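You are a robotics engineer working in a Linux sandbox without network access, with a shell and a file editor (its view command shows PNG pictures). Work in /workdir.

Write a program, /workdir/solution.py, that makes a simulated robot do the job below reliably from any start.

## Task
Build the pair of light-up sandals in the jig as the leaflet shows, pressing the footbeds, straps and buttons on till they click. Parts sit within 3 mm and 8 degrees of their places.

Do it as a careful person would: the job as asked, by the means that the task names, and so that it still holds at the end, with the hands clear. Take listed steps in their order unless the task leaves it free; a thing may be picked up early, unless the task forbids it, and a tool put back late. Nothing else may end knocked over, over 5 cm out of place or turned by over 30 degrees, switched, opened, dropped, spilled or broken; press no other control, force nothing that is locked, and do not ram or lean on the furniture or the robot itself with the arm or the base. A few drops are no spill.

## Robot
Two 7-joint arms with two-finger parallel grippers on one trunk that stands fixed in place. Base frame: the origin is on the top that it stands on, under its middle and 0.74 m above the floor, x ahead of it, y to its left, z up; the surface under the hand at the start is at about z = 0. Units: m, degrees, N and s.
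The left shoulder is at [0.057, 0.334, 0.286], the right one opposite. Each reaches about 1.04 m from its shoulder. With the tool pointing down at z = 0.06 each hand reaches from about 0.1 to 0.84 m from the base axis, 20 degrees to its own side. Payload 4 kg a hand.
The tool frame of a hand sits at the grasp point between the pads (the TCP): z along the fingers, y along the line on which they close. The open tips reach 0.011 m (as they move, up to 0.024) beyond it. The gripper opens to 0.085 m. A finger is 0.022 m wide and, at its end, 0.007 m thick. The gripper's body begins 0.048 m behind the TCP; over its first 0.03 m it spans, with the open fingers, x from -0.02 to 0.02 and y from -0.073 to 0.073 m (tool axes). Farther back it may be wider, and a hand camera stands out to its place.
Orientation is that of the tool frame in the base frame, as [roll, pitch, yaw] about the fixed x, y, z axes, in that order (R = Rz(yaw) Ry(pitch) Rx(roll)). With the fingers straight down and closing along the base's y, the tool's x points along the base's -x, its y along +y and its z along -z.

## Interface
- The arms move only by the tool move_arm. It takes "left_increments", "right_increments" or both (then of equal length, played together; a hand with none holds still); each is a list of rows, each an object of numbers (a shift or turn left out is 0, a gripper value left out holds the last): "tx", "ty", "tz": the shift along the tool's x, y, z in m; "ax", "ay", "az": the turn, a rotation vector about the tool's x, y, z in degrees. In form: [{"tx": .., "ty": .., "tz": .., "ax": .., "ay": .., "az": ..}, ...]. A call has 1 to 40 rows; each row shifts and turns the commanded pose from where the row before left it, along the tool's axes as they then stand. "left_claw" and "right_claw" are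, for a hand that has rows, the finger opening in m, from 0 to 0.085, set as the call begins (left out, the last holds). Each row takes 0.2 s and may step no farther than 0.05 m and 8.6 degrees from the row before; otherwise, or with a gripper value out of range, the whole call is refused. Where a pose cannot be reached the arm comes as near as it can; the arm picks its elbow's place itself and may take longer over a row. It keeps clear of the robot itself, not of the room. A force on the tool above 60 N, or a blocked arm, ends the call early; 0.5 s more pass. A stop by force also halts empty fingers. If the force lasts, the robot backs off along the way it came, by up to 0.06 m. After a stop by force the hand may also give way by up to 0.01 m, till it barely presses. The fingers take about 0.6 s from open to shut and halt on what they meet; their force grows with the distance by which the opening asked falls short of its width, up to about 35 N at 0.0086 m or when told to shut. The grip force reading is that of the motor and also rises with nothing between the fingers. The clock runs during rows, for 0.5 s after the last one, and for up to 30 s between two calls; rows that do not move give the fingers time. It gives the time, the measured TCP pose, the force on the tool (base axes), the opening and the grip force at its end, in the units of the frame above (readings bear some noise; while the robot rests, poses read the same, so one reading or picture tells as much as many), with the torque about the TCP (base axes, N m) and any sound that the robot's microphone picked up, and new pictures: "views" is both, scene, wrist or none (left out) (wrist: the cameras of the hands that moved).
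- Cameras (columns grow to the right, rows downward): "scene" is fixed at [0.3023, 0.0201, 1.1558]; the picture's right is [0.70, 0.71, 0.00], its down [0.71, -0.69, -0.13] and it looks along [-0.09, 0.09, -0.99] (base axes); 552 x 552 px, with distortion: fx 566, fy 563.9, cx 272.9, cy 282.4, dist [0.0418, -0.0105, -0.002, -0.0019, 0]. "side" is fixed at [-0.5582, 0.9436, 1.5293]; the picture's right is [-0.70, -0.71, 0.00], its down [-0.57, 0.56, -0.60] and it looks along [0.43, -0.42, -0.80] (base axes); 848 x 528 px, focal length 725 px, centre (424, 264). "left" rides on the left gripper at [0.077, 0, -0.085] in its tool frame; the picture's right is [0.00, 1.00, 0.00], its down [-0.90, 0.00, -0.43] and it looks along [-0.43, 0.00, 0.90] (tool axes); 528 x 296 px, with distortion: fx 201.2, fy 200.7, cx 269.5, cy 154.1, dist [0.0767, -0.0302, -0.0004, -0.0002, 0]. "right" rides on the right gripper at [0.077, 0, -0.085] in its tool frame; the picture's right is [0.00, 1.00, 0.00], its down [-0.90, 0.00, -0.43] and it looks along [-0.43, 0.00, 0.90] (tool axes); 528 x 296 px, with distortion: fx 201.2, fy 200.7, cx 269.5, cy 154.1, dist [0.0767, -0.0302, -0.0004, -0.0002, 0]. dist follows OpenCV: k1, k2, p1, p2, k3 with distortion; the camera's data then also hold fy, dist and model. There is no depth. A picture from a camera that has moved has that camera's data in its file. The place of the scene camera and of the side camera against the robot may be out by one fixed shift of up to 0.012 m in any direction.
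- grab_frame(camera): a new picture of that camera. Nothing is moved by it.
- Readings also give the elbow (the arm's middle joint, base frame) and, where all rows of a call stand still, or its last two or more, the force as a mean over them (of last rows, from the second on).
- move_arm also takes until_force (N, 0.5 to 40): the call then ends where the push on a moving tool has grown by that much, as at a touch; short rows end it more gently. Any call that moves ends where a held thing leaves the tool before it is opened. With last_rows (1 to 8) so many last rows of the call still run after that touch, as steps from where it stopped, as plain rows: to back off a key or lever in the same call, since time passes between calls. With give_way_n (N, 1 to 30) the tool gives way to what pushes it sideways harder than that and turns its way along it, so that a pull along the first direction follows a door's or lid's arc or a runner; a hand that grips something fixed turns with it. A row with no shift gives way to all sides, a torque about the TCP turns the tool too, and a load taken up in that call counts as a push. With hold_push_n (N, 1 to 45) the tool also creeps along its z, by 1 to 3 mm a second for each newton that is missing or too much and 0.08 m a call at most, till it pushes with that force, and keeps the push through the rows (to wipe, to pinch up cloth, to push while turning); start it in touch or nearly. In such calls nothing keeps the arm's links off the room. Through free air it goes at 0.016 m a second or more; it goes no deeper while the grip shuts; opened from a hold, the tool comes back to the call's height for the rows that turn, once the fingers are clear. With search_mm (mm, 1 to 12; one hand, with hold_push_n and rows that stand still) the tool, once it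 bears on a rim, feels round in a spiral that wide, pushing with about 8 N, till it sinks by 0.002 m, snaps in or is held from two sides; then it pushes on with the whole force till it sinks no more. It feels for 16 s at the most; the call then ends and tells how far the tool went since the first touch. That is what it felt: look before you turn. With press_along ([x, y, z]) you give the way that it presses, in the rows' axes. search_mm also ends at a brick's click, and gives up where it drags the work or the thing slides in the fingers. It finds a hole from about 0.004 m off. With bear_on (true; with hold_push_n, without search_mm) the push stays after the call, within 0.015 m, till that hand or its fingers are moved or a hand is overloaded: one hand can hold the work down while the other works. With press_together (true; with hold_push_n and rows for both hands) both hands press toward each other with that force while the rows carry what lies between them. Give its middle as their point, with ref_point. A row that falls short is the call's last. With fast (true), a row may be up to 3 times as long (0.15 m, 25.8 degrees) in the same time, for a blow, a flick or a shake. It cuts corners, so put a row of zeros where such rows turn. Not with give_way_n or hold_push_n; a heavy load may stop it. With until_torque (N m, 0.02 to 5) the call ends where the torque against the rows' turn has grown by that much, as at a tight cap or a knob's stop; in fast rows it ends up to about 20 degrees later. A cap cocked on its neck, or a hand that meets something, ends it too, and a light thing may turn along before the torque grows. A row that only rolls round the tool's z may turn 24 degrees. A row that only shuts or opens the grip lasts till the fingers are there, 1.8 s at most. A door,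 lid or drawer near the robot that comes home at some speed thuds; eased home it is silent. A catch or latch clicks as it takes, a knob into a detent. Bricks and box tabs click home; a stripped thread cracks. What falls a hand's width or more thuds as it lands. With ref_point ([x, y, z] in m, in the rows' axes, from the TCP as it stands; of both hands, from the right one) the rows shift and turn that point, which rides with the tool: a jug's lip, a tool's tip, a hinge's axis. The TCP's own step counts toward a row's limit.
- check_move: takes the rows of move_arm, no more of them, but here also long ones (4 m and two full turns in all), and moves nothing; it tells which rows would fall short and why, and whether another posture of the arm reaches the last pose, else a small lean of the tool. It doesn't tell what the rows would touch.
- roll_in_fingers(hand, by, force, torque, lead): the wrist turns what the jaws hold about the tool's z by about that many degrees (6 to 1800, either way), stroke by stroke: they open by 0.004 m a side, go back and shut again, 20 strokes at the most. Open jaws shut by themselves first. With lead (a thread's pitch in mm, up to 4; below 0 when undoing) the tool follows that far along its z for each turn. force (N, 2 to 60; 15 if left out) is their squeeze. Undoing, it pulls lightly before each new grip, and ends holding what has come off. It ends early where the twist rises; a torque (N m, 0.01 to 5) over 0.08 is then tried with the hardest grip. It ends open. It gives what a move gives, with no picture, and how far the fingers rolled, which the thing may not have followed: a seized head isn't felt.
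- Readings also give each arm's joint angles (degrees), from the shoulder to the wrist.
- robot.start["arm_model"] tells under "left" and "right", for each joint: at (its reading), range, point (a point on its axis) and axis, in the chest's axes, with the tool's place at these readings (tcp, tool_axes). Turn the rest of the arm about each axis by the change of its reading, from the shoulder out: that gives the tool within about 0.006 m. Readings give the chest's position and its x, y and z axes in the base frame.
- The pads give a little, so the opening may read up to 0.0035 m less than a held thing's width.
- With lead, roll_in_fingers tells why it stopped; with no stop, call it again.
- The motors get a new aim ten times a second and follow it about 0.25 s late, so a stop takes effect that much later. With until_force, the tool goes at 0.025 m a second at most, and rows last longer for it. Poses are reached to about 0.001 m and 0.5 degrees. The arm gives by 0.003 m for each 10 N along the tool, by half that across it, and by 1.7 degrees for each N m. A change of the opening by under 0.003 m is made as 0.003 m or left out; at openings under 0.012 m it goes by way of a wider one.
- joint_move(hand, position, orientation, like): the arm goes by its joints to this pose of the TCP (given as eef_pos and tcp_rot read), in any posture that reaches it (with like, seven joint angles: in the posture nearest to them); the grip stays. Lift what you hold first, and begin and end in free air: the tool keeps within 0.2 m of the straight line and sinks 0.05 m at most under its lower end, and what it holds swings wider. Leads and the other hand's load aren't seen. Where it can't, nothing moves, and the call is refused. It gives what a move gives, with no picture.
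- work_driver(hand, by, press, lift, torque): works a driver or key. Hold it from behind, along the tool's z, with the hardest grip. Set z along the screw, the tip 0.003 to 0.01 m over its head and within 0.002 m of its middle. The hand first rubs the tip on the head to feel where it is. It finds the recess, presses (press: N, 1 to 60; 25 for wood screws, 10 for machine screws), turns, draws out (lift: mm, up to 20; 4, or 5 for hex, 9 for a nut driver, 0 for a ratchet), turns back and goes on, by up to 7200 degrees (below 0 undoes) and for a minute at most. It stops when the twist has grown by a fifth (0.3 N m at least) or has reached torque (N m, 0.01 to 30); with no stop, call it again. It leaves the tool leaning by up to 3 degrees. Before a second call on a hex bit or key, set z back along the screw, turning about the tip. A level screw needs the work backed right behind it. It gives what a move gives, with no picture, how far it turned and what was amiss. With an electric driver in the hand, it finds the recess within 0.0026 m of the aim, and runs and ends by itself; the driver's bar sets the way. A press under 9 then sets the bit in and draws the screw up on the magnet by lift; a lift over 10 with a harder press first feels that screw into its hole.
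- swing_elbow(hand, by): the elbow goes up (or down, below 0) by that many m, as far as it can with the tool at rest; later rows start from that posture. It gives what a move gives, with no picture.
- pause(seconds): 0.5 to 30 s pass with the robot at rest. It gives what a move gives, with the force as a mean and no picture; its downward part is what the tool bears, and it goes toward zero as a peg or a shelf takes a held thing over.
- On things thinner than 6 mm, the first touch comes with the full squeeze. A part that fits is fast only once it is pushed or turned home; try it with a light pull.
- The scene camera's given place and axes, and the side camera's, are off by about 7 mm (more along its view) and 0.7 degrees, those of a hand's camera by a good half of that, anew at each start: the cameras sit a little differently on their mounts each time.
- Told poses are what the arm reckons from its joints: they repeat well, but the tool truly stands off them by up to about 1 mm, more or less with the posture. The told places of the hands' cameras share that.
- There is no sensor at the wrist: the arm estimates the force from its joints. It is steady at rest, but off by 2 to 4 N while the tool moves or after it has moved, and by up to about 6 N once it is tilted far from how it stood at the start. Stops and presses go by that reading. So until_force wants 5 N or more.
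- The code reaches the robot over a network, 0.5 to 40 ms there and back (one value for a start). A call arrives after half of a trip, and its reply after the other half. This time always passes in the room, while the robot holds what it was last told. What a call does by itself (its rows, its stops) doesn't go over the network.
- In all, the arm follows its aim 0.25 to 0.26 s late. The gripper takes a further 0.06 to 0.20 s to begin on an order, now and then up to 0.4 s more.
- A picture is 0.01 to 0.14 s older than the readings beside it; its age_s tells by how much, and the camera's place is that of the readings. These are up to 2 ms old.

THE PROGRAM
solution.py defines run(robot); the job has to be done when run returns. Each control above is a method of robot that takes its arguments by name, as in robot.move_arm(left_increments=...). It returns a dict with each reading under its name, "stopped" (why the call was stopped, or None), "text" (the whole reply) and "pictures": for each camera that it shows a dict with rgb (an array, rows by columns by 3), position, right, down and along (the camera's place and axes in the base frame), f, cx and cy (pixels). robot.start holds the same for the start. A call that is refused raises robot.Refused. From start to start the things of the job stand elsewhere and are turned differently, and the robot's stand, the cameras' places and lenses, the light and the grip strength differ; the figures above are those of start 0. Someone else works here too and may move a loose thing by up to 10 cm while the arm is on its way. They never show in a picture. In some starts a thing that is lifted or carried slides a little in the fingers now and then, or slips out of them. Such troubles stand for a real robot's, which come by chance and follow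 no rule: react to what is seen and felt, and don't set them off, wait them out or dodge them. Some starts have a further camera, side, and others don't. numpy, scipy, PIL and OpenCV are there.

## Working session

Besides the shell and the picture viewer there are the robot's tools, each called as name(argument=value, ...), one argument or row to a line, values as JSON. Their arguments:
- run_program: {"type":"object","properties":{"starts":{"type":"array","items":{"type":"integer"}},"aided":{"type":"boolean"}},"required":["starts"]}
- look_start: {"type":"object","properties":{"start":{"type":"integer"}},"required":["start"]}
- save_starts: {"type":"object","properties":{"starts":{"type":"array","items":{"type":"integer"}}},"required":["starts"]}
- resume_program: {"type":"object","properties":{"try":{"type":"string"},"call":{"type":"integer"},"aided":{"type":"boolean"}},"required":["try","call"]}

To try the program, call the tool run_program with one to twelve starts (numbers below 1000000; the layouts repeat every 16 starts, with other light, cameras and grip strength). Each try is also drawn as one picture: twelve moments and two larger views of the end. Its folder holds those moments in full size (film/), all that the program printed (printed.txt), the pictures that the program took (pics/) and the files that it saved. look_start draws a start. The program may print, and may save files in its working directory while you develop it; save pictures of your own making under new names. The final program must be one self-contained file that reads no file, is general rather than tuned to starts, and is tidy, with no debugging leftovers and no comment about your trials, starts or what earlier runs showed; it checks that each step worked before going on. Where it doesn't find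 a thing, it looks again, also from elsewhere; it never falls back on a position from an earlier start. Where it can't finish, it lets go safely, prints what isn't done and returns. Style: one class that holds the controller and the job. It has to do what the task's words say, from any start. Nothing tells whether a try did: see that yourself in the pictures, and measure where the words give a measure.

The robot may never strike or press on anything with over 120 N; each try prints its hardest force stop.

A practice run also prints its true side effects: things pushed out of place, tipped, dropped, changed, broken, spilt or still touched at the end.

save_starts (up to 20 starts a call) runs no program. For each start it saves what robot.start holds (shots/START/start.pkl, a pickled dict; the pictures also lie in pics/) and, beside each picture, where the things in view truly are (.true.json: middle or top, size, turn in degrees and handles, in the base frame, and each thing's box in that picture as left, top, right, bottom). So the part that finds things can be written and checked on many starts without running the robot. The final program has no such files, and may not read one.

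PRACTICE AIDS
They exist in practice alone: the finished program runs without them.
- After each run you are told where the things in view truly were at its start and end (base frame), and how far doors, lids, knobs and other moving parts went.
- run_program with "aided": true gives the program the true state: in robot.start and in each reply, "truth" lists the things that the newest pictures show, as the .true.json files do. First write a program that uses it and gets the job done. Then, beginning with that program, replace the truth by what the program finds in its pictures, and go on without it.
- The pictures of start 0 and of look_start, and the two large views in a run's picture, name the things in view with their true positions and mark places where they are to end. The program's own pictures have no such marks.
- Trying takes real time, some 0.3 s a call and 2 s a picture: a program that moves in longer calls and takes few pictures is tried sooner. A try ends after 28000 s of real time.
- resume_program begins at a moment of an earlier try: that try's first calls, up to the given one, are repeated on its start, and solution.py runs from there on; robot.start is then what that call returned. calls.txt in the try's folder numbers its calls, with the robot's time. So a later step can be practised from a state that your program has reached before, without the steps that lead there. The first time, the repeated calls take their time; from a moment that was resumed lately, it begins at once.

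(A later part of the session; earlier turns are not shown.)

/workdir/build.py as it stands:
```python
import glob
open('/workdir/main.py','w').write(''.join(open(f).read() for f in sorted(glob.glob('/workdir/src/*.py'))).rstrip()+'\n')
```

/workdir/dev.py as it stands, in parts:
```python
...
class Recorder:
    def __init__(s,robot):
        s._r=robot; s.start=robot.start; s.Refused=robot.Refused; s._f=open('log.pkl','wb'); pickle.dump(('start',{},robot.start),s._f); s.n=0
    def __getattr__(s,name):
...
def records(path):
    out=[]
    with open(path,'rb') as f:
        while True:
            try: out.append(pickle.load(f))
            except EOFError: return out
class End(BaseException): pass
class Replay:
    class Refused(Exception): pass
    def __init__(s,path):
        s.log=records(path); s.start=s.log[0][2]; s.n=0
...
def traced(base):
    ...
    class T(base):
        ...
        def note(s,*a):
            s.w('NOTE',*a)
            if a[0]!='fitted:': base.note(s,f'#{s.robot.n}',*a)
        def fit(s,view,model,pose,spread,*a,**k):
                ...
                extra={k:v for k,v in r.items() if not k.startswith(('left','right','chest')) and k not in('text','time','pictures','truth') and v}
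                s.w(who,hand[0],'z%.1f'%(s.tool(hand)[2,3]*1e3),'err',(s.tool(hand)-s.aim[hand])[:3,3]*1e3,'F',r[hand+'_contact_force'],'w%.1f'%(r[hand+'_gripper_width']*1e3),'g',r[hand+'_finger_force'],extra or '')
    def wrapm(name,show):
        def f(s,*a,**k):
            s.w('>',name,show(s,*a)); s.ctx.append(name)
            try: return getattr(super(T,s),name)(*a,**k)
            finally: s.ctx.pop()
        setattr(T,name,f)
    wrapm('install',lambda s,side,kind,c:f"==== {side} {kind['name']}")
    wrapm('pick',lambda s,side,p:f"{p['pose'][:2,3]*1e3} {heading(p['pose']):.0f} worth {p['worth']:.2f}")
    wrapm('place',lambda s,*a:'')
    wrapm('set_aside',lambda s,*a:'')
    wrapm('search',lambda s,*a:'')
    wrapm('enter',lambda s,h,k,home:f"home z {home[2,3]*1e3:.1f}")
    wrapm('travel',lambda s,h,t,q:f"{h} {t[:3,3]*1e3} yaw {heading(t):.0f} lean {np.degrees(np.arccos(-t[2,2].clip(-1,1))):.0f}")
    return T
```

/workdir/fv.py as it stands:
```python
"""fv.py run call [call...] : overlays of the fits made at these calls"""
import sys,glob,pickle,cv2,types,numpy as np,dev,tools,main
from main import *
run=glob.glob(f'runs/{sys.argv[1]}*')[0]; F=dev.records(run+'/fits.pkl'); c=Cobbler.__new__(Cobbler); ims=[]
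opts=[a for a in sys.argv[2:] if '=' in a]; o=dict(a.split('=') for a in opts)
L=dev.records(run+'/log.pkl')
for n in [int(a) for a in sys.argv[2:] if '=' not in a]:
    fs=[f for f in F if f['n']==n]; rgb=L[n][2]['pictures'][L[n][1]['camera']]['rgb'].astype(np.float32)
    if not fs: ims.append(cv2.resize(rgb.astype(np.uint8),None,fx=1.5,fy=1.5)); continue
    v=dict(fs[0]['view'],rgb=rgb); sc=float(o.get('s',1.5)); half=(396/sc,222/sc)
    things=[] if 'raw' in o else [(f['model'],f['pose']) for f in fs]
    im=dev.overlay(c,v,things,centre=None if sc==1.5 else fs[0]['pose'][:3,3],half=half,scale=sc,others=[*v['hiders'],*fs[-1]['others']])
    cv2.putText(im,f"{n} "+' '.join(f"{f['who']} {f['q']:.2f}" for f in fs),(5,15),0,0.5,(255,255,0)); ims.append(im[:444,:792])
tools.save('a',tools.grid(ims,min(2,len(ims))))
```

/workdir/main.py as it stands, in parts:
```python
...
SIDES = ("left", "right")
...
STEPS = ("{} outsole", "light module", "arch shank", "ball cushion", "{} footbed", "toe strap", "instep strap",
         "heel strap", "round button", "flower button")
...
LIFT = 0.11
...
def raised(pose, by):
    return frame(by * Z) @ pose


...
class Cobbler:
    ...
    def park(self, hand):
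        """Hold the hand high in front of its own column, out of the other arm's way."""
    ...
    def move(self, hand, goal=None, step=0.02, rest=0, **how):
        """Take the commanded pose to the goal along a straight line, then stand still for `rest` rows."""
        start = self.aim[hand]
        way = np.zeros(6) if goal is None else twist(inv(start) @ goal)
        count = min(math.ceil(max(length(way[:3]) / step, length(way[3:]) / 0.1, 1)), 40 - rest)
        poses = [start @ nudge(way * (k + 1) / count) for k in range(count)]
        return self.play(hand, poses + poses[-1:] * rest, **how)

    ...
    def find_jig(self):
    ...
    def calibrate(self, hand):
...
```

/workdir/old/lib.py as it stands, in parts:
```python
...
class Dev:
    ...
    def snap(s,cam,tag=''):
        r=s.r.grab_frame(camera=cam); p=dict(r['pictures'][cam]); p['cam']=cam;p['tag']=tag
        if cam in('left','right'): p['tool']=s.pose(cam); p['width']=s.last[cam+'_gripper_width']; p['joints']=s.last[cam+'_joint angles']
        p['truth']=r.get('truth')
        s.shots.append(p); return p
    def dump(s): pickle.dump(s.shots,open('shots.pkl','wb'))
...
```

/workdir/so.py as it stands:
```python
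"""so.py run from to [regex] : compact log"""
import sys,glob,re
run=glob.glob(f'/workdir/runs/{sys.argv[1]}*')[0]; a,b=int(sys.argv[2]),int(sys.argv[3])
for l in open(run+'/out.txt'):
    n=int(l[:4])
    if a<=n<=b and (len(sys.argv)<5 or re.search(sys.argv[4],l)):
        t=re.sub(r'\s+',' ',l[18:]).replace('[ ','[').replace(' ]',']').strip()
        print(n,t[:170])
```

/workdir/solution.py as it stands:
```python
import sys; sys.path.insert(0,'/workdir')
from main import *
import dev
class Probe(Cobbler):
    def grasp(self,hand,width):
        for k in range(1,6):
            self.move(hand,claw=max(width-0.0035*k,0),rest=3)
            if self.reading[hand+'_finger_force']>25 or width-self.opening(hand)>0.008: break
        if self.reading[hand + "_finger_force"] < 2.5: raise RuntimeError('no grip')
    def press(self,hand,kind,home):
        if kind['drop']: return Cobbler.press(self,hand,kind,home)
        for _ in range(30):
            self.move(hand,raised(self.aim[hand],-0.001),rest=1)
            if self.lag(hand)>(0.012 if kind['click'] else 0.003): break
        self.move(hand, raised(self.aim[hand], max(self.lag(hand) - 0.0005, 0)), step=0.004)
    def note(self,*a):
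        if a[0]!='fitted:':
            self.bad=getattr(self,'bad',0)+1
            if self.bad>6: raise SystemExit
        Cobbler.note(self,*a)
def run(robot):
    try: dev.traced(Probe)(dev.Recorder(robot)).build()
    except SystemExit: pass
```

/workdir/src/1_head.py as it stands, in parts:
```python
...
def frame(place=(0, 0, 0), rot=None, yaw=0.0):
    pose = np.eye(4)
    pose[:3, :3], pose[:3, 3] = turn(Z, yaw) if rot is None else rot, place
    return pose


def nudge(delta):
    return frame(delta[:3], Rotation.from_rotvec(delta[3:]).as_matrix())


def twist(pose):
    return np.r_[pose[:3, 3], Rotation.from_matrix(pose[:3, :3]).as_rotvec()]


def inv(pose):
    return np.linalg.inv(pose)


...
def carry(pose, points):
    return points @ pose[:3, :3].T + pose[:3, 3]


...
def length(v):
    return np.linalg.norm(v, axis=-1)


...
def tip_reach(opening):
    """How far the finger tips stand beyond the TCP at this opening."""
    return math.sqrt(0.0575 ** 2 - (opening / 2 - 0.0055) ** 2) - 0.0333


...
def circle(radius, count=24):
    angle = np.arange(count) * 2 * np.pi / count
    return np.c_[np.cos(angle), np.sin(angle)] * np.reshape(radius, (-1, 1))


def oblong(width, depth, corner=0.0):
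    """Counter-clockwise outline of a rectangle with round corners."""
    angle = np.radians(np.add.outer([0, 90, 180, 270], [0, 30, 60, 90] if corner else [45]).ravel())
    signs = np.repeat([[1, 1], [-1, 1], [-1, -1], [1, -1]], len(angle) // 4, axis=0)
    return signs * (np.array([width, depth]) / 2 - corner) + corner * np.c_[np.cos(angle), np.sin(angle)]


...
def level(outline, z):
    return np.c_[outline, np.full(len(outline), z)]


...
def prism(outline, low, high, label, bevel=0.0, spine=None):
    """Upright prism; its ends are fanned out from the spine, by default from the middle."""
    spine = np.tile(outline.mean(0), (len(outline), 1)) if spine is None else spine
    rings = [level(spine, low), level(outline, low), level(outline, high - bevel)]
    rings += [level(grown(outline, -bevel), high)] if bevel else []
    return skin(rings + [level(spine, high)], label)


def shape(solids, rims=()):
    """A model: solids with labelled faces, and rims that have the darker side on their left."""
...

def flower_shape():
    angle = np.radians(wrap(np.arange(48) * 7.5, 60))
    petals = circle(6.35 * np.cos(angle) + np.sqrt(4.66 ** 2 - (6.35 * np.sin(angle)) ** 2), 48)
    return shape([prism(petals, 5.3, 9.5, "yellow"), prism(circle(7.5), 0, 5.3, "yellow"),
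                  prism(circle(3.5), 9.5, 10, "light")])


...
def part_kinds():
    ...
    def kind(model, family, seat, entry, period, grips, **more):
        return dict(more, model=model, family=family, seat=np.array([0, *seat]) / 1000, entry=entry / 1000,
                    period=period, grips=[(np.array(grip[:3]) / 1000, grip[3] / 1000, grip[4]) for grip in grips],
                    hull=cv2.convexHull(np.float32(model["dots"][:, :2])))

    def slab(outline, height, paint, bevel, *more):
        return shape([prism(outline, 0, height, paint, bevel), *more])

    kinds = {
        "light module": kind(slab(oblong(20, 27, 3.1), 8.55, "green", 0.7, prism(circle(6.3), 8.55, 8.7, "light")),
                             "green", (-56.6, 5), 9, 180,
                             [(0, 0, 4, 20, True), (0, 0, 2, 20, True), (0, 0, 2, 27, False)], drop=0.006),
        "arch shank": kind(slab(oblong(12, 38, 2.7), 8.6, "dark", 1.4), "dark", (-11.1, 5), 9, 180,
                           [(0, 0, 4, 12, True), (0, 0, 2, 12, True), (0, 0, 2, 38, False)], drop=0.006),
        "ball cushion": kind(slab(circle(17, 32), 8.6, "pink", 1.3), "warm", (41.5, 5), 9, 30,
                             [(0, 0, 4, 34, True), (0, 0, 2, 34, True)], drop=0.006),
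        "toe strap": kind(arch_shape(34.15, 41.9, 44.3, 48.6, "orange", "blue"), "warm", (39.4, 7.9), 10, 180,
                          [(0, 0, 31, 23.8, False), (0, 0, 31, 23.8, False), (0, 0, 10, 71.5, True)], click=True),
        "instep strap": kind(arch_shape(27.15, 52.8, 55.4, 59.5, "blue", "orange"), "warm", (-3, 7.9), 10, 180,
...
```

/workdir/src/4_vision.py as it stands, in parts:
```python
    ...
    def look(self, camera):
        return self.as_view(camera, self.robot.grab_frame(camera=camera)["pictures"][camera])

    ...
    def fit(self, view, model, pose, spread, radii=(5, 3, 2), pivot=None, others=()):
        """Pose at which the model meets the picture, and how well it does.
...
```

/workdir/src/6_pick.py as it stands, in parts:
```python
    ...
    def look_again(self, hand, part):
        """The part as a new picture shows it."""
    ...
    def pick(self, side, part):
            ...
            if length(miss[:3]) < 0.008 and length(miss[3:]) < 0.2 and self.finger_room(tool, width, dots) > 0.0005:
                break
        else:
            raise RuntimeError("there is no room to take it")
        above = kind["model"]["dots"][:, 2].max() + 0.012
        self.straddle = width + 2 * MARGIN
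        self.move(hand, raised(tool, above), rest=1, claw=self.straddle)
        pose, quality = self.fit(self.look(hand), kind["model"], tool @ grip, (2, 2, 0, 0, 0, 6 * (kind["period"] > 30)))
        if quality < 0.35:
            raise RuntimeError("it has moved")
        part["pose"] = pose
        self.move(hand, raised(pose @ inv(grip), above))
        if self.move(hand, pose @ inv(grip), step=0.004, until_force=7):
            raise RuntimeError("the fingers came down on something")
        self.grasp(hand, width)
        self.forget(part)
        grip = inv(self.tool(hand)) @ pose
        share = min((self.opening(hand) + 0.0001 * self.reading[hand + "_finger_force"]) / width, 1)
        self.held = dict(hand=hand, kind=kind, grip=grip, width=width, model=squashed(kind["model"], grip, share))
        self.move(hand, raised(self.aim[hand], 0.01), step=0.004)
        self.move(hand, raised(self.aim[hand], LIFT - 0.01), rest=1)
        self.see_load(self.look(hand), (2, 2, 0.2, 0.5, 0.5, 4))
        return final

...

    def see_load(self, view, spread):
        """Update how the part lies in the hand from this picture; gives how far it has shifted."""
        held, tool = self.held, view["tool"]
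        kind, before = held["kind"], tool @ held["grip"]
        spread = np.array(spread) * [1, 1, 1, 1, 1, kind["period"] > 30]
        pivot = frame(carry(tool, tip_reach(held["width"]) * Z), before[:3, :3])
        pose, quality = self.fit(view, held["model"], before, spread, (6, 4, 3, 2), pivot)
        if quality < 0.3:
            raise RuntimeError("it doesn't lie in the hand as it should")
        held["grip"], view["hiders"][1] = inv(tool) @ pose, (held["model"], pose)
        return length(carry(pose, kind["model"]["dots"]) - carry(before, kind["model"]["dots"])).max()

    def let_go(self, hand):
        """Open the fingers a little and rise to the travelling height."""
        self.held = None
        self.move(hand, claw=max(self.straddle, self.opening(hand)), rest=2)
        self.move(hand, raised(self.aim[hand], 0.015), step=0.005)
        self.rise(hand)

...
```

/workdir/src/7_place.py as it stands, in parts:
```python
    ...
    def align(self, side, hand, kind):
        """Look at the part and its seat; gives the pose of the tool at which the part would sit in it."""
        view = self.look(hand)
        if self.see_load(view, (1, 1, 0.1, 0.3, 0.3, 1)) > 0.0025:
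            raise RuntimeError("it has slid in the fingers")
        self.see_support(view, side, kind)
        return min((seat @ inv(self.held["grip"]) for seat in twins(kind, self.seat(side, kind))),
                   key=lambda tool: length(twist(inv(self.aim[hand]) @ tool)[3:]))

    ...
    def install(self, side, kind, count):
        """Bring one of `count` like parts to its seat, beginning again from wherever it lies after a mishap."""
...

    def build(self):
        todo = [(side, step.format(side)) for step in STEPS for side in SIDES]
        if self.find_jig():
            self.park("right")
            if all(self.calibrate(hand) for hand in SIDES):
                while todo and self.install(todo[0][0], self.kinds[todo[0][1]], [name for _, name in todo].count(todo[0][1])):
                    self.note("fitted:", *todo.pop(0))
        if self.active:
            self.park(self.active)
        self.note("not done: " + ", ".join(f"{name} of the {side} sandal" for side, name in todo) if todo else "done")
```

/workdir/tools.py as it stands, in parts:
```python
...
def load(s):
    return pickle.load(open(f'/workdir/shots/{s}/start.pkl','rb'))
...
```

View /workdir/tmp/a.png

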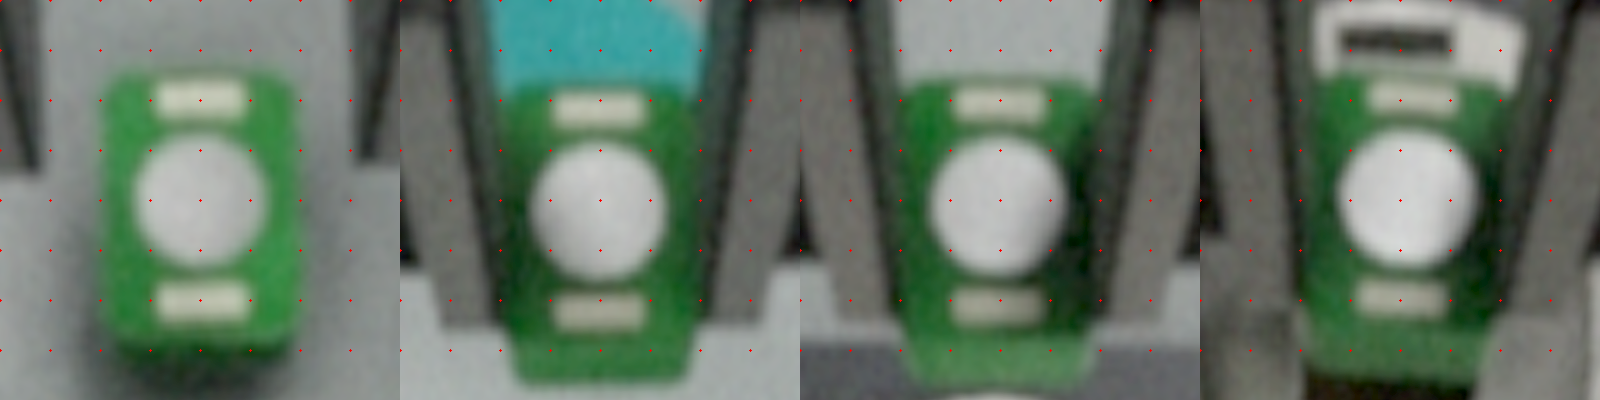

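```bash
cd /workdir && python3 - <<'E'
p='src/1_head.py'; s=open(p).read()
s=s.replace('''def flower_shape(''','''def light_shape():
    marks = [circle(6.5), oblong(9, 3.4) + [0, 10.1], oblong(9, 3.4) - [0, 10.1]]
    return shape([prism(oblong(20, 27, 3.1), 0, 8.55, "green", 0.7), prism(circle(6.5), 8.55, 8.7, "light")],
                 [level(mark[::-1], 8.7) for mark in marks])


def flower_shape(''')
s=s.replace('''kind(slab(oblong(20, 27, 3.1), 8.55, "green", 0.7, prism(circle(6.3), 8.55, 8.7, "light")),
                             "green", (-56.6, 5), 9, 180,''','''kind(light_shape(), "green", (-56.6, 5), 9, 180,''')
s=s.replace('''    def slab(outline, height, paint, bevel, *more):
        return shape([prism(outline, 0, height, paint, bevel), *more])''','''    def slab(outline, height, paint, bevel):
        return shape([prism(outline, 0, height, paint, bevel)])''')
open(p,'w').write(s)
p='src/6_pick.py'; s=open(p).read()
s=s.replace('''        grip = inv(self.tool(hand)) @ pose
''','''        grip = nudge(twist(inv(self.tool(hand)) @ pose @ inv(grip)) * [1, 0, 1, 0, 1, 0]) @ grip
''')
s=s.replace('''self.see_load(self.look(hand), (2, 2, 0.2, 0.5, 0.5, 4))''','''self.see_load(self.look(hand))''')
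i=s.index('    def see_load'); j=s.index('    def let_go')
s=s[:i]+'''    def see_load(self, view):
        """Update how the part lies in the hand from this picture; gives how far it has shifted."""
        held, tool = self.held, view["tool"]
        dots, before = held["model"]["dots"], tool @ held["grip"]
        spread = (0.7, 0.7, 0.1, 0.3, 0.5, 1) if np.ptp(dots) > 0.045 else (0.7, 0.03, 0.05, 0.03, 0.2, 0.03)
        pose, quality = self.fit(view, held["model"], before, spread, (4, 3, 2), tool @ frame(tip_reach(held["width"]) * Z))
        if quality < 0.3:
            return 0.0
        held["grip"], view["hiders"][1] = inv(tool) @ pose, (held["model"], pose)
        return length(carry(pose, dots) - carry(before, dots)).max()

'''+s[j:]
open(p,'w').write(s)
p='src/7_place.py'; s=open(p).read()
s=s.replace("self.see_load(view, (1, 1, 0.1, 0.3, 0.3, 1))","self.see_load(view)")
open(p,'w').write(s)
E
python3 build.py; grep -n "hit\[0\] != hit\[1\]" src/4_vision.py
```

```text
121:        keep &= np.where(is_rim, ~covered.any(0), (hit[0] != hit[1]) & (hit[0] == hit[2]) & (hit[1] == hit[3]))
```

```bash
cd /workdir && python3 - <<'E'
p='src/7_place.py'; s=open(p).read()
i=s.index('    def build(')
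s=s[:i]+'''    def todo(self):
        return [(side, step.format(side)) for step in STEPS for side in SIDES
                if step.format(side) not in self.sandals[side]]

    def prepare(self):
        """Find the jig and learn how both cameras sit; tells whether that worked."""
        if not self.find_jig():
            return False
        self.park("right")
        return all(self.calibrate(hand) for hand in SIDES)

    def build(self):
        if self.prepare():
            for side, name in self.todo():
                if not self.install(side, self.kinds[name], sum(name == other for _, other in self.todo())):
                    break
        if self.active:
            self.park(self.active)
        left = [f"{name} of the {side} sandal" for side, name in self.todo()]
        self.note("not done: " + ", ".join(left) if left else "both sandals are built")

'''
open(p,'w').write(s)
p='dev.py'; s=open(p).read()
s=s.replace('''    wrapm('install',lambda s,side,kind,c:f"==== {side} {kind['name']}")''','''    def snap(s,side,kind,c):
        pack=lambda p:dict(p,kind=p['kind']['name'])
        st={k:getattr(s,k) for k in STATE}; st.update(loose=[pack(p) for p in s.loose],sandals={a:{n:pack(p) for n,p in d.items()} for a,d in s.sandals.items()})
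        pickle.dump(st,open(f'state_{s.robot.n}.pkl','wb'))
        return f"==== {side} {kind['name']}"
    wrapm('install',snap)''')
s+='''
STATE='reading aim resting mount jig unseen active straddle arms random last_place'.split()
def resumed(cls,robot,run,n):
    """cls in the state that it had at call n of that run."""
    import glob
    d=glob.glob(f'/workdir/runs/{run}*')[0]; r=Recorder(robot); r.n=n; r.offset=n
    with open(d+'/log.pkl','rb') as f: r.start=pickle.load(f)[2]
    pickle.dump(('offset',{},n),r._f)
    c=cls(r); st=pickle.load(open(f'{d}/state_{n}.pkl','rb')); un=lambda p:dict(p,kind=c.kinds[p['kind']])
    c.__dict__.update(st); c.loose=[un(p) for p in c.loose]; c.sandals={a:{k:un(p) for k,p in x.items()} for a,x in c.sandals.items()}
    c.prepare=lambda:True
    return c
'''
s=s.replace('''    out=[]
    with open(path,'rb') as f:
        while True:
            try: out.append(pickle.load(f))
            except EOFError: return out''','''    out=[]
    with open(path,'rb') as f:
        while True:
            try: out.append(pickle.load(f))
            except (EOFError,pickle.UnpicklingError): return out
            if isinstance(out[-1],tuple) and out[-1][0]=='offset': out+=[('skip',{},'')]*(out.pop()[2])''')
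s=s.replace('''s._f=open('log.pkl','wb'); pickle.dump(('start',{},robot.start),s._f); s.n=0''','''s._f=open('log.pkl','wb'); pickle.dump(('start',{},start or robot.start),s._f); s.n=0''').replace("def __init__(s,robot):\n        s._r=robot; s.start=robot.start;","def __init__(s,robot,start=None):\n        s._r=robot; s.start=start or robot.start;")
s=s.replace('''r=Recorder(robot); r.n=n; r.offset=n
    with open(d+'/log.pkl','rb') as f: r.start=pickle.load(f)[2]''','''r=Recorder(robot,pickle.load(open(d+'/log.pkl','rb'))[2]); r.n=n''')
open(p,'w').write(s)
E
python3 build.py; sed -i "s/if a\[0\]!='fitted:':$/if True:/" solution.py; cat solution.py | tail -10
```

```text
            if self.lag(hand)>(0.012 if kind['click'] else 0.003): break
        self.move(hand, raised(self.aim[hand], max(self.lag(hand) - 0.0005, 0)), step=0.004)
    def note(self,*a):
        if True:
            self.bad=getattr(self,'bad',0)+1
            if self.bad>6: raise SystemExit
        Cobbler.note(self,*a)
def run(robot):
    try: dev.traced(Probe)(dev.Recorder(robot)).build()
    except SystemExit: pass
```

run_program(
  starts=[4],
)

```text
start 4: the program ran to its end; ended at 297 s after 190 calls; force stops 0; side effects: none; picture: runs/013_start4/film.png
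truly, at the start (base frame, m): left outsole middle [0.277, 0.146, 0.009], turned -105.0 degrees; light module middle [0.233, 0.487, 0.004], turned -132.0 degrees; arch shank middle [0.166, 0.462, 0.004], turned -95.0 degrees; ball cushion middle [0.412, 0.001, 0.004], turned -57.0 degrees; right outsole middle [0.241, -0.221, 0.009], turned -95.0 degrees; arch shank middle [0.221, -0.426, 0.004], turned -102.0 degrees; ball cushion middle [0.345, -0.54, 0.004], turned 91.0 degrees; left footbed middle [0.296, -0.331, 0.005], turned -93.0 degrees; toe strap middle [0.24, 0.349, 0.025], turned -49.0 degrees; flower button middle [0.475, 0.289, 0.005], turned 29.0 degrees; instep strap middle [0.079, 0.248, 0.03], turned 173.0 degrees; round button middle [0.418, 0.263, 0.005], turned -20.0 degrees; heel strap middle [0.346, 0.454, 0.023], turned 127.0 degrees; right footbed middle [0.251, 0.258, 0.005], turned -90.0 degrees; toe strap middle [0.44, -0.464, 0.025], turned -35.0 degrees; flower button middle [0.418, -0.114, 0.005], turned -41.0 degrees
truly, at the end (base frame, m): left outsole middle [0.276, 0.023, 0.019], turned -90.0 degrees; light module middle [0.22, 0.023, 0.019], turned -90.0 degrees; arch shank middle [0.166, 0.462, 0.004], turned -95.0 degrees; ball cushion middle [0.412, 0.001, 0.004], turned -57.0 degrees; right outsole middle [0.276, -0.084, 0.019], turned -90.0 degrees; light module middle [0.123, -0.419, 0.004], turned 166.0 degrees; arch shank middle [0.221, -0.426, 0.004], turned -102.0 degrees; ball cushion middle [0.345, -0.54, 0.004], turned 91.0 degrees; left footbed middle [0.296, -0.331, 0.005], turned -93.0 degrees; toe strap middle [0.24, 0.349, 0.025], turned -49.0 degrees; flower button middle [0.475, 0.289, 0.005], turned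 29.0 degrees; instep strap middle [0.079, 0.248, 0.03], turned 173.0 degrees; round button middle [0.418, 0.263, 0.005], turned -20.0 degrees; heel strap middle [0.346, 0.454, 0.023], turned 127.0 degrees; right footbed middle [0.251, 0.258, 0.005], turned -90.0 degrees; toe strap middle [0.44, -0.464, 0.025], turned -35.0 degrees
[248 s] #142 light module for the right sandal: it has moved
[256 s] #150 light module for the right sandal: it has moved
[265 s] #158 light module for the right sandal: it has moved
[272 s] #166 light module for the right sandal: it has moved
[280 s] #174 light module for the right sandal: it has moved
[288 s] #182 light module for the right sandal: it has moved
```

```bash
cd /workdir && python3 so.py 013 100 143 'sink|enter|fit|NOTE|press|> '; python3 fv.py 013 123 134 140 142 s=4
```

```text
106 > pick [365.72 180.22] 45 worth 1.00
106 > travel left [365.72 180.22 138.02] yaw -45 lean 0
111 fit pick q0.79 d [-0.39 0.6 -0.] [0. 0. -0.41] at [365.88 181.48 -0.] 45.1
119 fit see_load q0.67 d [0. 0.15 -0.] [-0. 0. -0.] at [365.55 181.76 109.79] 45.1
119 > place
119 > travel left [219.37 23.58 138.2] yaw -0 lean 0
121 fit see_load q0.61 d [-0. -0.03 -0.] [-0.01 -0. 0.] at [218.63 23.75 109.89] 89.8
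121 fit see_support q0.77 d [0.33 0.41 0.01] [0. 0. -0.01] at [275.72 23.21 10.36] -90.0
123 fit see_load q0.58 d [-0. 0.04 0.] [0.05 -0. 0.] at [219.09 23.55 32.2] 89.8
123 fit see_support q0.84 d [0.17 0.2 -0.] [0. 0. -0.02] at [275.92 23.04 10.36] -90.0
123 > enter home z 43.6
124 enter l z56.4 err [0.35 -0.72 0.44] F [1.3, 0.7, -0.2] w20.0 g 34.5
125 sink l z54.7 err [-0.06 0.14 0.34] F [0.5, 0.6, -0.6] w20.0 g 34.5
126 sink l z52.1 err [-0.02 -0.22 -0.66] F [-0.6, 1.7, -1.2] w20.0 g 34.5
127 sink l z51.3 err [-0.16 -0.2 0.14] F [-0.8, 1.7, -0.4] w20.0 g 34.6
128 sink l z49.9 err [-0.06 -0.31 0.34] F [-2.0, -0.5, 0.7] w20.0 g 35.0
129 press l z49.8 err [-0.16 -0.31 0.24] F [-2.0, -0.5, 0.8] w20.0 g 35.0
130 press l z49.9 err [-0.16 -0.31 0.34] F [-2.1, -0.7, 0.6] w20.0 g 34.7
134 fit see_support q0.76 d [-0.36 0.01 0.01] [0. -0. 0.08] at [275.93 23.41 10.37] -90.0
134 fit inspect q0.80 d [0.38 0.61 -0.] [-0. 0. -0.7] at [219.94 22.99 15.37] -90.6
134 > install ==== right light module
134 > pick [118.64 -418.88] -12 worth 0.06
134 > travel right [124.53 -420.18 135.73] yaw -12 lean 36
134 > travel left [304.5 444.21 450.] yaw -155 lean 0
142 fit pick q0.11 d [-0.43 -0.02 -0.] [0. -0. -1.68] at [122.08 -419. -0.] -14.9
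142 NOTE light module for the right sandal: it has moved
```

View /workdir/tmp/a.png

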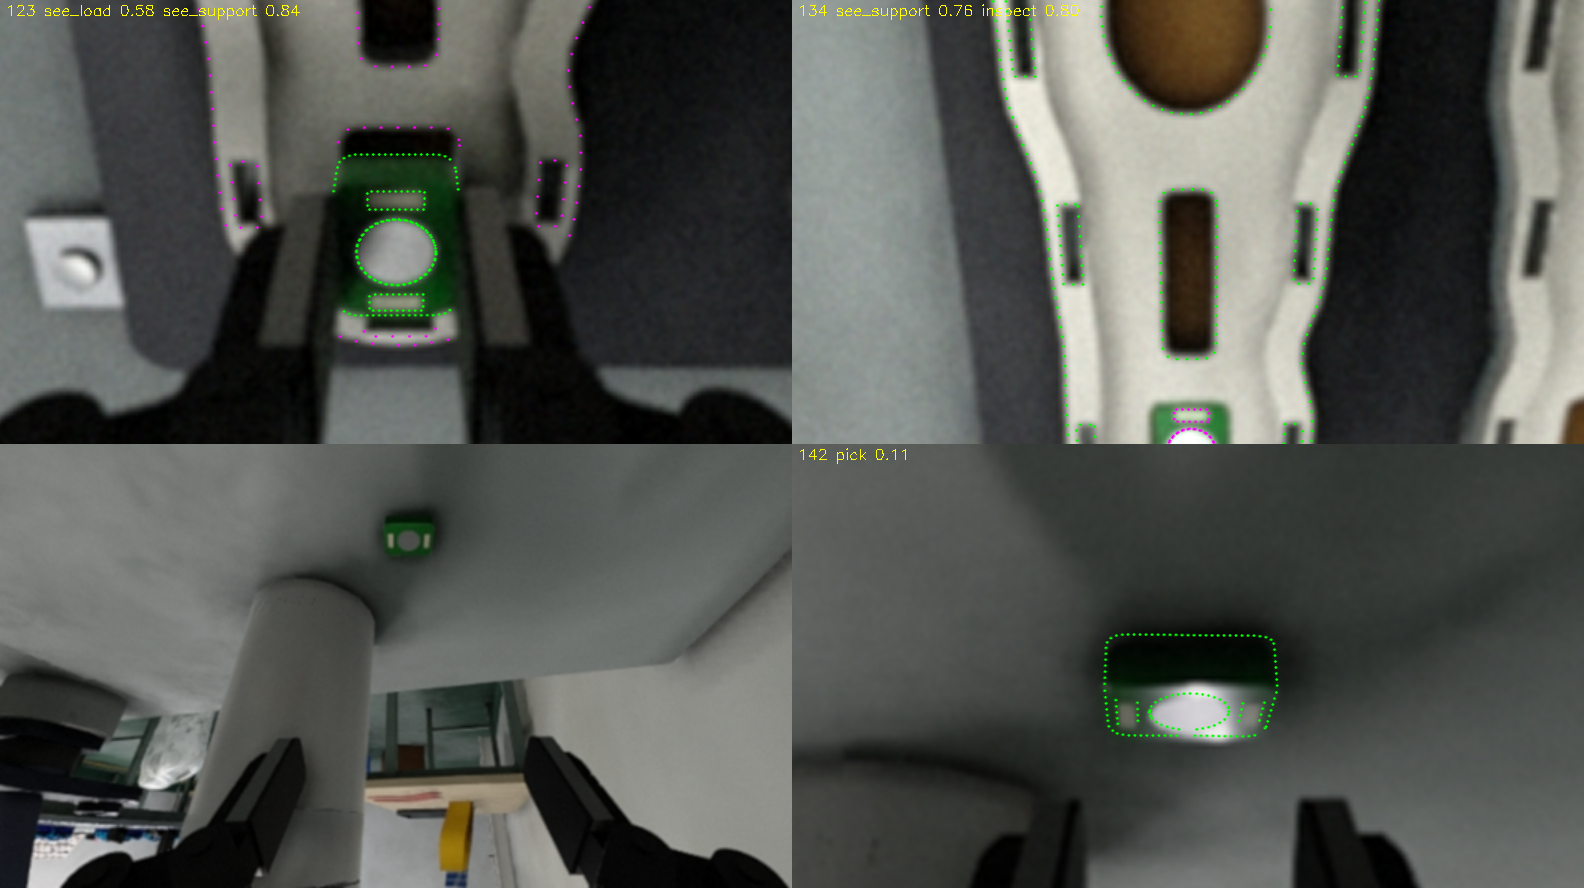

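```bash
cd /workdir && python3 - <<'E'
p='src/6_pick.py'; s=open(p).read()
s=s.replace('''        if quality < 0.35:
            raise RuntimeError("it has moved")
''','''        if quality < 0.4:
            self.move(hand, raised(tool, LIFT), rest=1)
            part, pose = self.look_again(hand, part), tool @ grip
            if length((part["pose"] - pose)[:3, 3]) > 0.002:
                raise RuntimeError("it has moved")
''')
open(p,'w').write(s)
E
python3 build.py; sed -i "s/try: dev.traced(Probe)(dev.Recorder(robot)).build()/try: dev.resumed(dev.traced(Probe),robot,'013',134).build()/" solution.py; sed -n 133,136p runs/013_start4/calls.txt
```

```text
133 228.5 s move_arm
134 228.5 s grab_frame
135 232.6 s joint_move
136 236.2 s joint_move
```

resume_program(
  try="runs/013_start4",
  call=134,
)

```text
start 4: the program ran to its end; ended at 541 s after 208 calls; force stops 0; side effects: as cushion r is still touched; picture: runs/014_start4/film.png
truly, at the start (base frame, m): left outsole middle [0.277, 0.146, 0.009], turned -105.0 degrees; light module middle [0.233, 0.487, 0.004], turned -132.0 degrees; arch shank middle [0.166, 0.462, 0.004], turned -95.0 degrees; ball cushion middle [0.412, 0.001, 0.004], turned -57.0 degrees; right outsole middle [0.241, -0.221, 0.009], turned -95.0 degrees; arch shank middle [0.221, -0.426, 0.004], turned -102.0 degrees; ball cushion middle [0.345, -0.54, 0.004], turned 91.0 degrees; left footbed middle [0.296, -0.331, 0.005], turned -93.0 degrees; toe strap middle [0.24, 0.349, 0.025], turned -49.0 degrees; flower button middle [0.475, 0.289, 0.005], turned 29.0 degrees; instep strap middle [0.079, 0.248, 0.03], turned 173.0 degrees; round button middle [0.418, 0.263, 0.005], turned -20.0 degrees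; heel strap middle [0.346, 0.454, 0.023], turned 127.0 degrees; right footbed middle [0.251, 0.258, 0.005], turned -90.0 degrees; toe strap middle [0.44, -0.464, 0.025], turned -35.0 degrees; flower button middle [0.418, -0.114, 0.005], turned -41.0 degrees
truly, at the end (base frame, m): left outsole middle [0.276, 0.023, 0.019], turned -90.0 degrees; light module middle [0.22, 0.023, 0.019], turned -90.0 degrees; arch shank middle [0.265, 0.023, 0.019], turned -90.0 degrees; ball cushion middle [0.316, 0.023, 0.019], turned -57.0 degrees; right outsole middle [0.277, -0.083, 0.019], turned -90.0 degrees; light module middle [0.221, -0.084, 0.019], turned 90.0 degrees; arch shank middle [0.266, -0.084, 0.019], turned -90.0 degrees; ball cushion middle [0.345, -0.54, 0.114], turned 91.0 degrees; left footbed middle [0.296, -0.331, 0.005], turned -93.0 degrees; toe strap middle [0.24, 0.349, 0.025], turned -49.0 degrees; flower button middle [0.475, 0.289, 0.005], turned 29.0 degrees; instep strap middle [0.079, 0.248, 0.03], turned 173.0 degrees; round button middle [0.418, 0.263, 0.005], turned -20.0 degrees; heel strap middle [0.346, 0.454, 0.023], turned 127.0 degrees; right footbed middle [0.251, 0.258, 0.005], turned -90.0 degrees; toe strap middle [0.44, -0.464, 0.025], turned -35.0 degrees
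[538 s] #337 move refused: it found no way there; nothing moved
[538 s] #338 move refused: it found no way there; nothing moved
[538 s] #339 move refused: it found no way there; nothing moved
[538 s] #340 move refused: it found no way there; nothing moved
[538 s] #341 move refused: it found no way there; nothing moved
[538 s] #341 ball cushion for the right sandal: the hand can't get to its seat
```

```bash
cd /workdir && python3 so.py 014 134 342 'fit|NOTE|grasp|> (inst|set|enter)' | cut -c1-110; python3 so.py 014 325 342 'travel'; python3 - <<'E'
import dev
L=dev.records('runs/014_start4/log.pkl')
print(L[335][2]['right_joint angles'],L[335][2]['right_eef_pos'],L[335][2]['left_joint angles'],L[335][2]['left_eef_pos'])
for i in range(336,342): print(L[i][0],{k:(dev.np.round(v,2).tolist() if not isinstance(v,str) else v) for k,v in L[i][1].items()})
E
```

```text
134 > install ==== right light module
142 fit pick q0.08 d [2.13 0.1 -0.] [0. 0. -0.99] at [124.49 -419.7 -0.] -14.9
147 grasp r z25.9 err [-0.46 0.34 0.17] F [-1.3, 0.6, 2.8] w27.2 g 11.8
148 grasp r z25.9 err [-0.46 0.34 0.17] F [-1.4, 0.7, 2.3] w26.9 g 19.7
149 grasp r z25.9 err [-0.46 0.24 0.17] F [-1.5, 0.6, 2.4] w26.9 g 33.4
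152 fit see_load q0.26 d [-1.59 0. 1.17] [0. -0.04 0.] at [121.19 -418.16 111.18] -14.1
152 > set_aside
166 fit pick q0.84 d [-0.33 -0.26 -0.] [0. -0. 0.52] at [366.09 -209.36 -0.] -89.3
169 grasp r z28.2 err [-0.49 -0.44 0.18] F [-0.6, 0.7, 3.2] w20.0 g 10.5
170 grasp r z28.2 err [-0.49 -0.44 0.18] F [-0.6, 0.7, 2.9] w20.0 g 19.9
171 grasp r z28.2 err [-0.49 -0.44 0.18] F [-0.7, 0.7, 3.0] w20.0 g 34.6
174 fit see_load q0.66 d [0. -0.34 -0.01] [0.04 0. 0.] at [366.01 -210.1 110.5] -89.1
176 fit see_load q0.68 d [0. -0. -0.] [0.01 0. 0.] at [219.96 -83.11 109.89] -89.6
176 fit see_support q0.91 d [0.77 0.48 -0.01] [0. -0. 0.02] at [277.25 -84.08 10.48] -89.7
178 fit see_load q0.65 d [0.01 -0.02 -0.] [-0.02 0. 0.] at [220.39 -85.41 32.69] -89.6
178 fit see_support q0.97 d [-0.1 -0.49 0.03] [0. -0. 0.07] at [276.76 -83.98 10.51] -89.6
178 > enter home z 43.7
189 fit see_support q0.94 d [-0.02 0.58 -0.] [0. -0. 0.05] at [277.34 -83.95 10.51] -89.6
189 fit inspect q0.92 d [0.38 0.55 -0.01] [0. 0. 0.07] at [221.29 -84.77 15.49] -89.5
189 > install ==== left arch shank
196 fit pick q0.56 d [-0.96 0.05 -0.] [-0. -0. -0.63] at [165.82 459.81 -0.] 84.2
199 grasp l z25.0 err [0.43 -0.3 0.12] F [1.0, 2.0, 0.6] w37.6 g 10.0
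200 grasp l z25.0 err [0.13 -0.4 0.12] F [0.5, 3.9, -0.5] w37.6 g 22.7
201 grasp l z25.0 err [0.13 -0.4 0.12] F [0.6, 3.8, -0.4] w37.6 g 34.6
204 fit see_load q0.54 d [-0.27 0. 0.22] [-0. -0.19 -0.] at [165.86 459.12 110.12] 84.2
204 > set_aside
217 fit pick q0.84 d [-0.24 0.59 -0.] [-0. -0. -0.42] at [365.06 152.41 -0.] 89.7
220 grasp l z28.1 err [0.24 0.09 -0.1] F [0.2, 1.4, 1.1] w12.0 g 9.9
221 grasp l z28.1 err [0.24 0.09 -0.1] F [0.5, 1.3, 1.2] w12.0 g 19.6
222 grasp l z28.1 err [0.24 0.09 -0.1] F [0.3, 1.3, 1.3] w12.0 g 34.7
225 fit see_load q0.66 d [0. 0.1 -0.02] [-0.15 0. 0.] at [364.46 152.71 110.18] 89.6
227 fit see_load q0.59 d [-0. 0.04 -0.02] [-0.14 0. -0.] at [265.27 22.6 109.96] 90.1
227 fit see_support q0.84 d [-0.32 -0.92 0.01] [0. 0. -0.11] at [275.34 23.07 10.39] -89.9
229 fit see_load q0.50 d [-0.01 -0.37 -0.01] [0. 0. -0.] at [264.29 22.85 32.35] 90.1
229 fit see_support q0.84 d [0.36 -0.24 -0.08] [-0. -0. 0.02] at [275.11 22.71 10.31] -89.9
229 > enter home z 43.5
240 fit see_support q0.82 d [-0.56 0.07 -0.01] [0. 0. -0.04] at [275.17 23.28 10.3] -89.9
240 fit inspect q0.00 d [0. 0. 0.] [0. -0. -0.] at [264.07 23.28 15.3] -89.9
240 > install ==== right arch shank
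247 fit pick q0.64 d [0.19 0.34 -0.] [-0. 0. -1.72] at [220.72 -424.79 -0.] 76.6
250 grasp l z25.2 err [-0.51 0.04 -0.46] F [0.9, 2.1, 0.0] w37.6 g 9.7
251 grasp l z25.3 err [-0.51 0.04 -0.36] F [1.3, 2.3, -0.1] w37.6 g 22.8
252 grasp l z25.3 err [-0.51 0.04 -0.36] F [1.1, 2.1, -0.3] w37.6 g 33.7
255 fit see_load q0.46 d [-0.57 -0. 0.18] [-0. -0.03 0.] at [220.29 -425.13 110.08] 76.8
255 > set_aside
271 fit pick q0.89 d [-0.51 -0.3 0.] [0. 0. -0.84] at [395.64 149.78 0.] 45.0
274 grasp l z28.2 err [0.46 0.12 0.] F [-0.6, 1.0, -0.4] w12.0 g 10.2
275 grasp l z28.2 err [0.46 0.12 0.] F [-0.8, 0.8, -0.5] w12.0 g 19.2
276 grasp l z28.2 err [0.46 0.12 0.] F [-0.6, 0.7, -0.5] w12.0 g 34.4
279 fit see_load q0.76 d [0. 1.78 0.] [0.04 0. 0.] at [393.84 150.9 110.1] 44.9
281 fit see_load q0.64 d [0. -0.07 -0.03] [-0.2 0. 0.] at [265.2 -83.11 109.77] 90.3
281 fit see_support q0.81 d [-0.14 0.38 0.] [0. 0. -0.] at [276.41 -83.29 10.43] -89.7
283 fit see_load q0.53 d [-0.02 -0.39 -0.] [0.03 0. -0.] at [265.59 -83.02 32.27] 90.3
283 fit see_support q0.85 d [0.07 -0.32 -0.13] [0. -0. 0.07] at [276.08 -83.37 10.3] -89.6
283 > enter home z 43.5
294 fit see_support q0.85 d [-0.2 0.35 -0.01] [0. 0. -0.04] at [276.43 -83.17 10.29] -89.7
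294 fit inspect q0.00 d [0. 0. 0.] [-0. -0. 0.] at [265.33 -83.23 15.28] -89.7
294 > install ==== left ball cushion
299 fit pick q0.73 d [0.04 -0.15 -0.] [0. 0. -0.] at [413.46 0.96 -0.] -0.0
302 grasp l z27.6 err [-0.36 0.34 0.56] F [-1.1, 0.6, -0.2] w33.3 g 8.3
303 grasp l z27.5 err [-0.26 0.34 0.46] F [-0.9, 0.9, -0.4] w32.8 g 17.9
304 grasp l z27.6 err [-0.26 0.34 0.56] F [-1.1, 0.8, -0.1] w32.3 g 32.9
307 fit see_load q0.38 d [0.66 0. -0.02] [0. 0.13 0.] at [414.12 1.35 109.78] 0.1
309 fit see_load q0.35 d [0.12 0.01 -0.03] [0. 0.23 0.] at [316.74 23.51 109.96] 0.1
309 fit see_support q0.84 d [0.31 0.17 0.01] [-0. 0. -0.05] at [275.7 23.24 10.17] -90.0
311 fit see_load q0.62 d [-0.66 -0. -0.04] [0. 0.31 -0.] at [316.43 23.41 32.52] 0.1
311 fit see_support q0.96 d [-0.08 0.79 0.08] [-0. 0. -0.01] at [276.49 23.31 10.25] -90.0
311 > enter home z 42.9
322 fit see_support q0.92 d [0.18 -0.35 0.02] [0. 0. 0.02] at [276.14 23.14 10.28] -90.0
322 fit inspect q0.00 d [0. -0. -0.] [0. -0. -0.] at [317.64 23.17 15.28] -90.0
322 > install ==== right ball cushion
328 fit pick q0.66 d [0.56 0.39 -0.] [-0. 0. 0.] at [345.38 -540.06 -0.] 0.0
331 grasp r z27.5 err [-0.08 -0.14 0.46] F [-0.1, 1.8, 1.2] w33.3 g 7.3
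332 grasp r z27.6 err [-0.08 -0.04 0.56] F [-0.3, 2.1, 1.3] w32.8 g 17.9
333 grasp r z27.6 err [0.02 -0.14 0.56] F [-0.7, 2.4, 3.8] w32.8 g 33.1
336 fit see_load q0.41 d [0.46 0.26 -0.03] [-0.15 0.26 0.] at [345.84 -539.49 109.87] 0.1
337 NOTE move refused: it found no way there; nothing moved
338 NOTE move refused: it found no way there; nothing moved
339 NOTE move refused: it found no way there; nothing moved
340 NOTE move refused: it found no way there; nothing moved
341 NOTE move refused: it found no way there; nothing moved
341 NOTE ball cushion for the right sandal: the hand can't get to its seat
341 > set_aside
342 NOTE move refused: it found no way there; nothing moved
336 > travel right [318.45 -84.04 137.63] yaw -90 lean 0
337 > travel right [318.81 -83.94 137.63] yaw -60 lean 0
338 > travel right [318.09 -83.94 137.63] yaw -120 lean 0
339 > travel right [319.08 -83.68 137.63] yaw -30 lean 0
340 > travel right [319.18 -83.31 137.63] yaw 0 lean 0
341 > travel right [396.81 179.23 137.63] yaw -60 lean 0
[114.3, -22.7, 146.7, 119.1, 18.1, 43.0, -128.9] [0.3453, -0.5398, 0.1375] [49.4, -15.3, 54.4, 86.8, 12.5, 101.7, 161.6] [0.3043, 0.4442, 0.4501]
grab_frame {'camera': 'right'}
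joint_move {'hand': 'right', 'position': [0.45, -0.32, 0.27], 'like': [78.74, -1.23, 73.35, 118.41, 8.93, 42.44, -130.78], 'orientation': [-160.88, 7.25, -118.84]}
joint_move {'hand': 'right', 'position': [0.45, -0.32, 0.27], 'like': [78.7, -1.17, 73.35, 118.31, 8.88, 42.55, -115.7], 'orientation': [-159.73, 2.11, -104.68]}
joint_move {'hand': 'right', 'position': [0.44, -0.31, 0.26], 'like': [90.67, -0.55, 88.73, 118.89, 1.06, 43.2, -137.46], 'orientation': [-167.38, 12.84, -133.56]}
joint_move {'hand': 'right', 'position': [0.45, -0.32, 0.27], 'like': [78.71, -1.11, 73.35, 118.2, 8.89, 42.68, -100.72], 'orientation': [-159.88, -3.18, -90.63]}
joint_move {'hand': 'right', 'position': [0.45, -0.32, 0.27], 'like': [78.76, -1.05, 73.35, 118.12, 8.96, 42.78, -85.83], 'orientation': [-161.32, -8.26, -76.44]}
```

```bash
cd /workdir && sed -i "s/centre=None if sc==1.5 else fs\[0\]\['pose'\]/centre=None if sc==1.5 else fs[int(o.get('c',0))*(len(fs)>1)]['pose']/" fv.py && python3 fv.py 014 271 283 294 307 311 322 s=4 c=0
```

```text
(no output)
```

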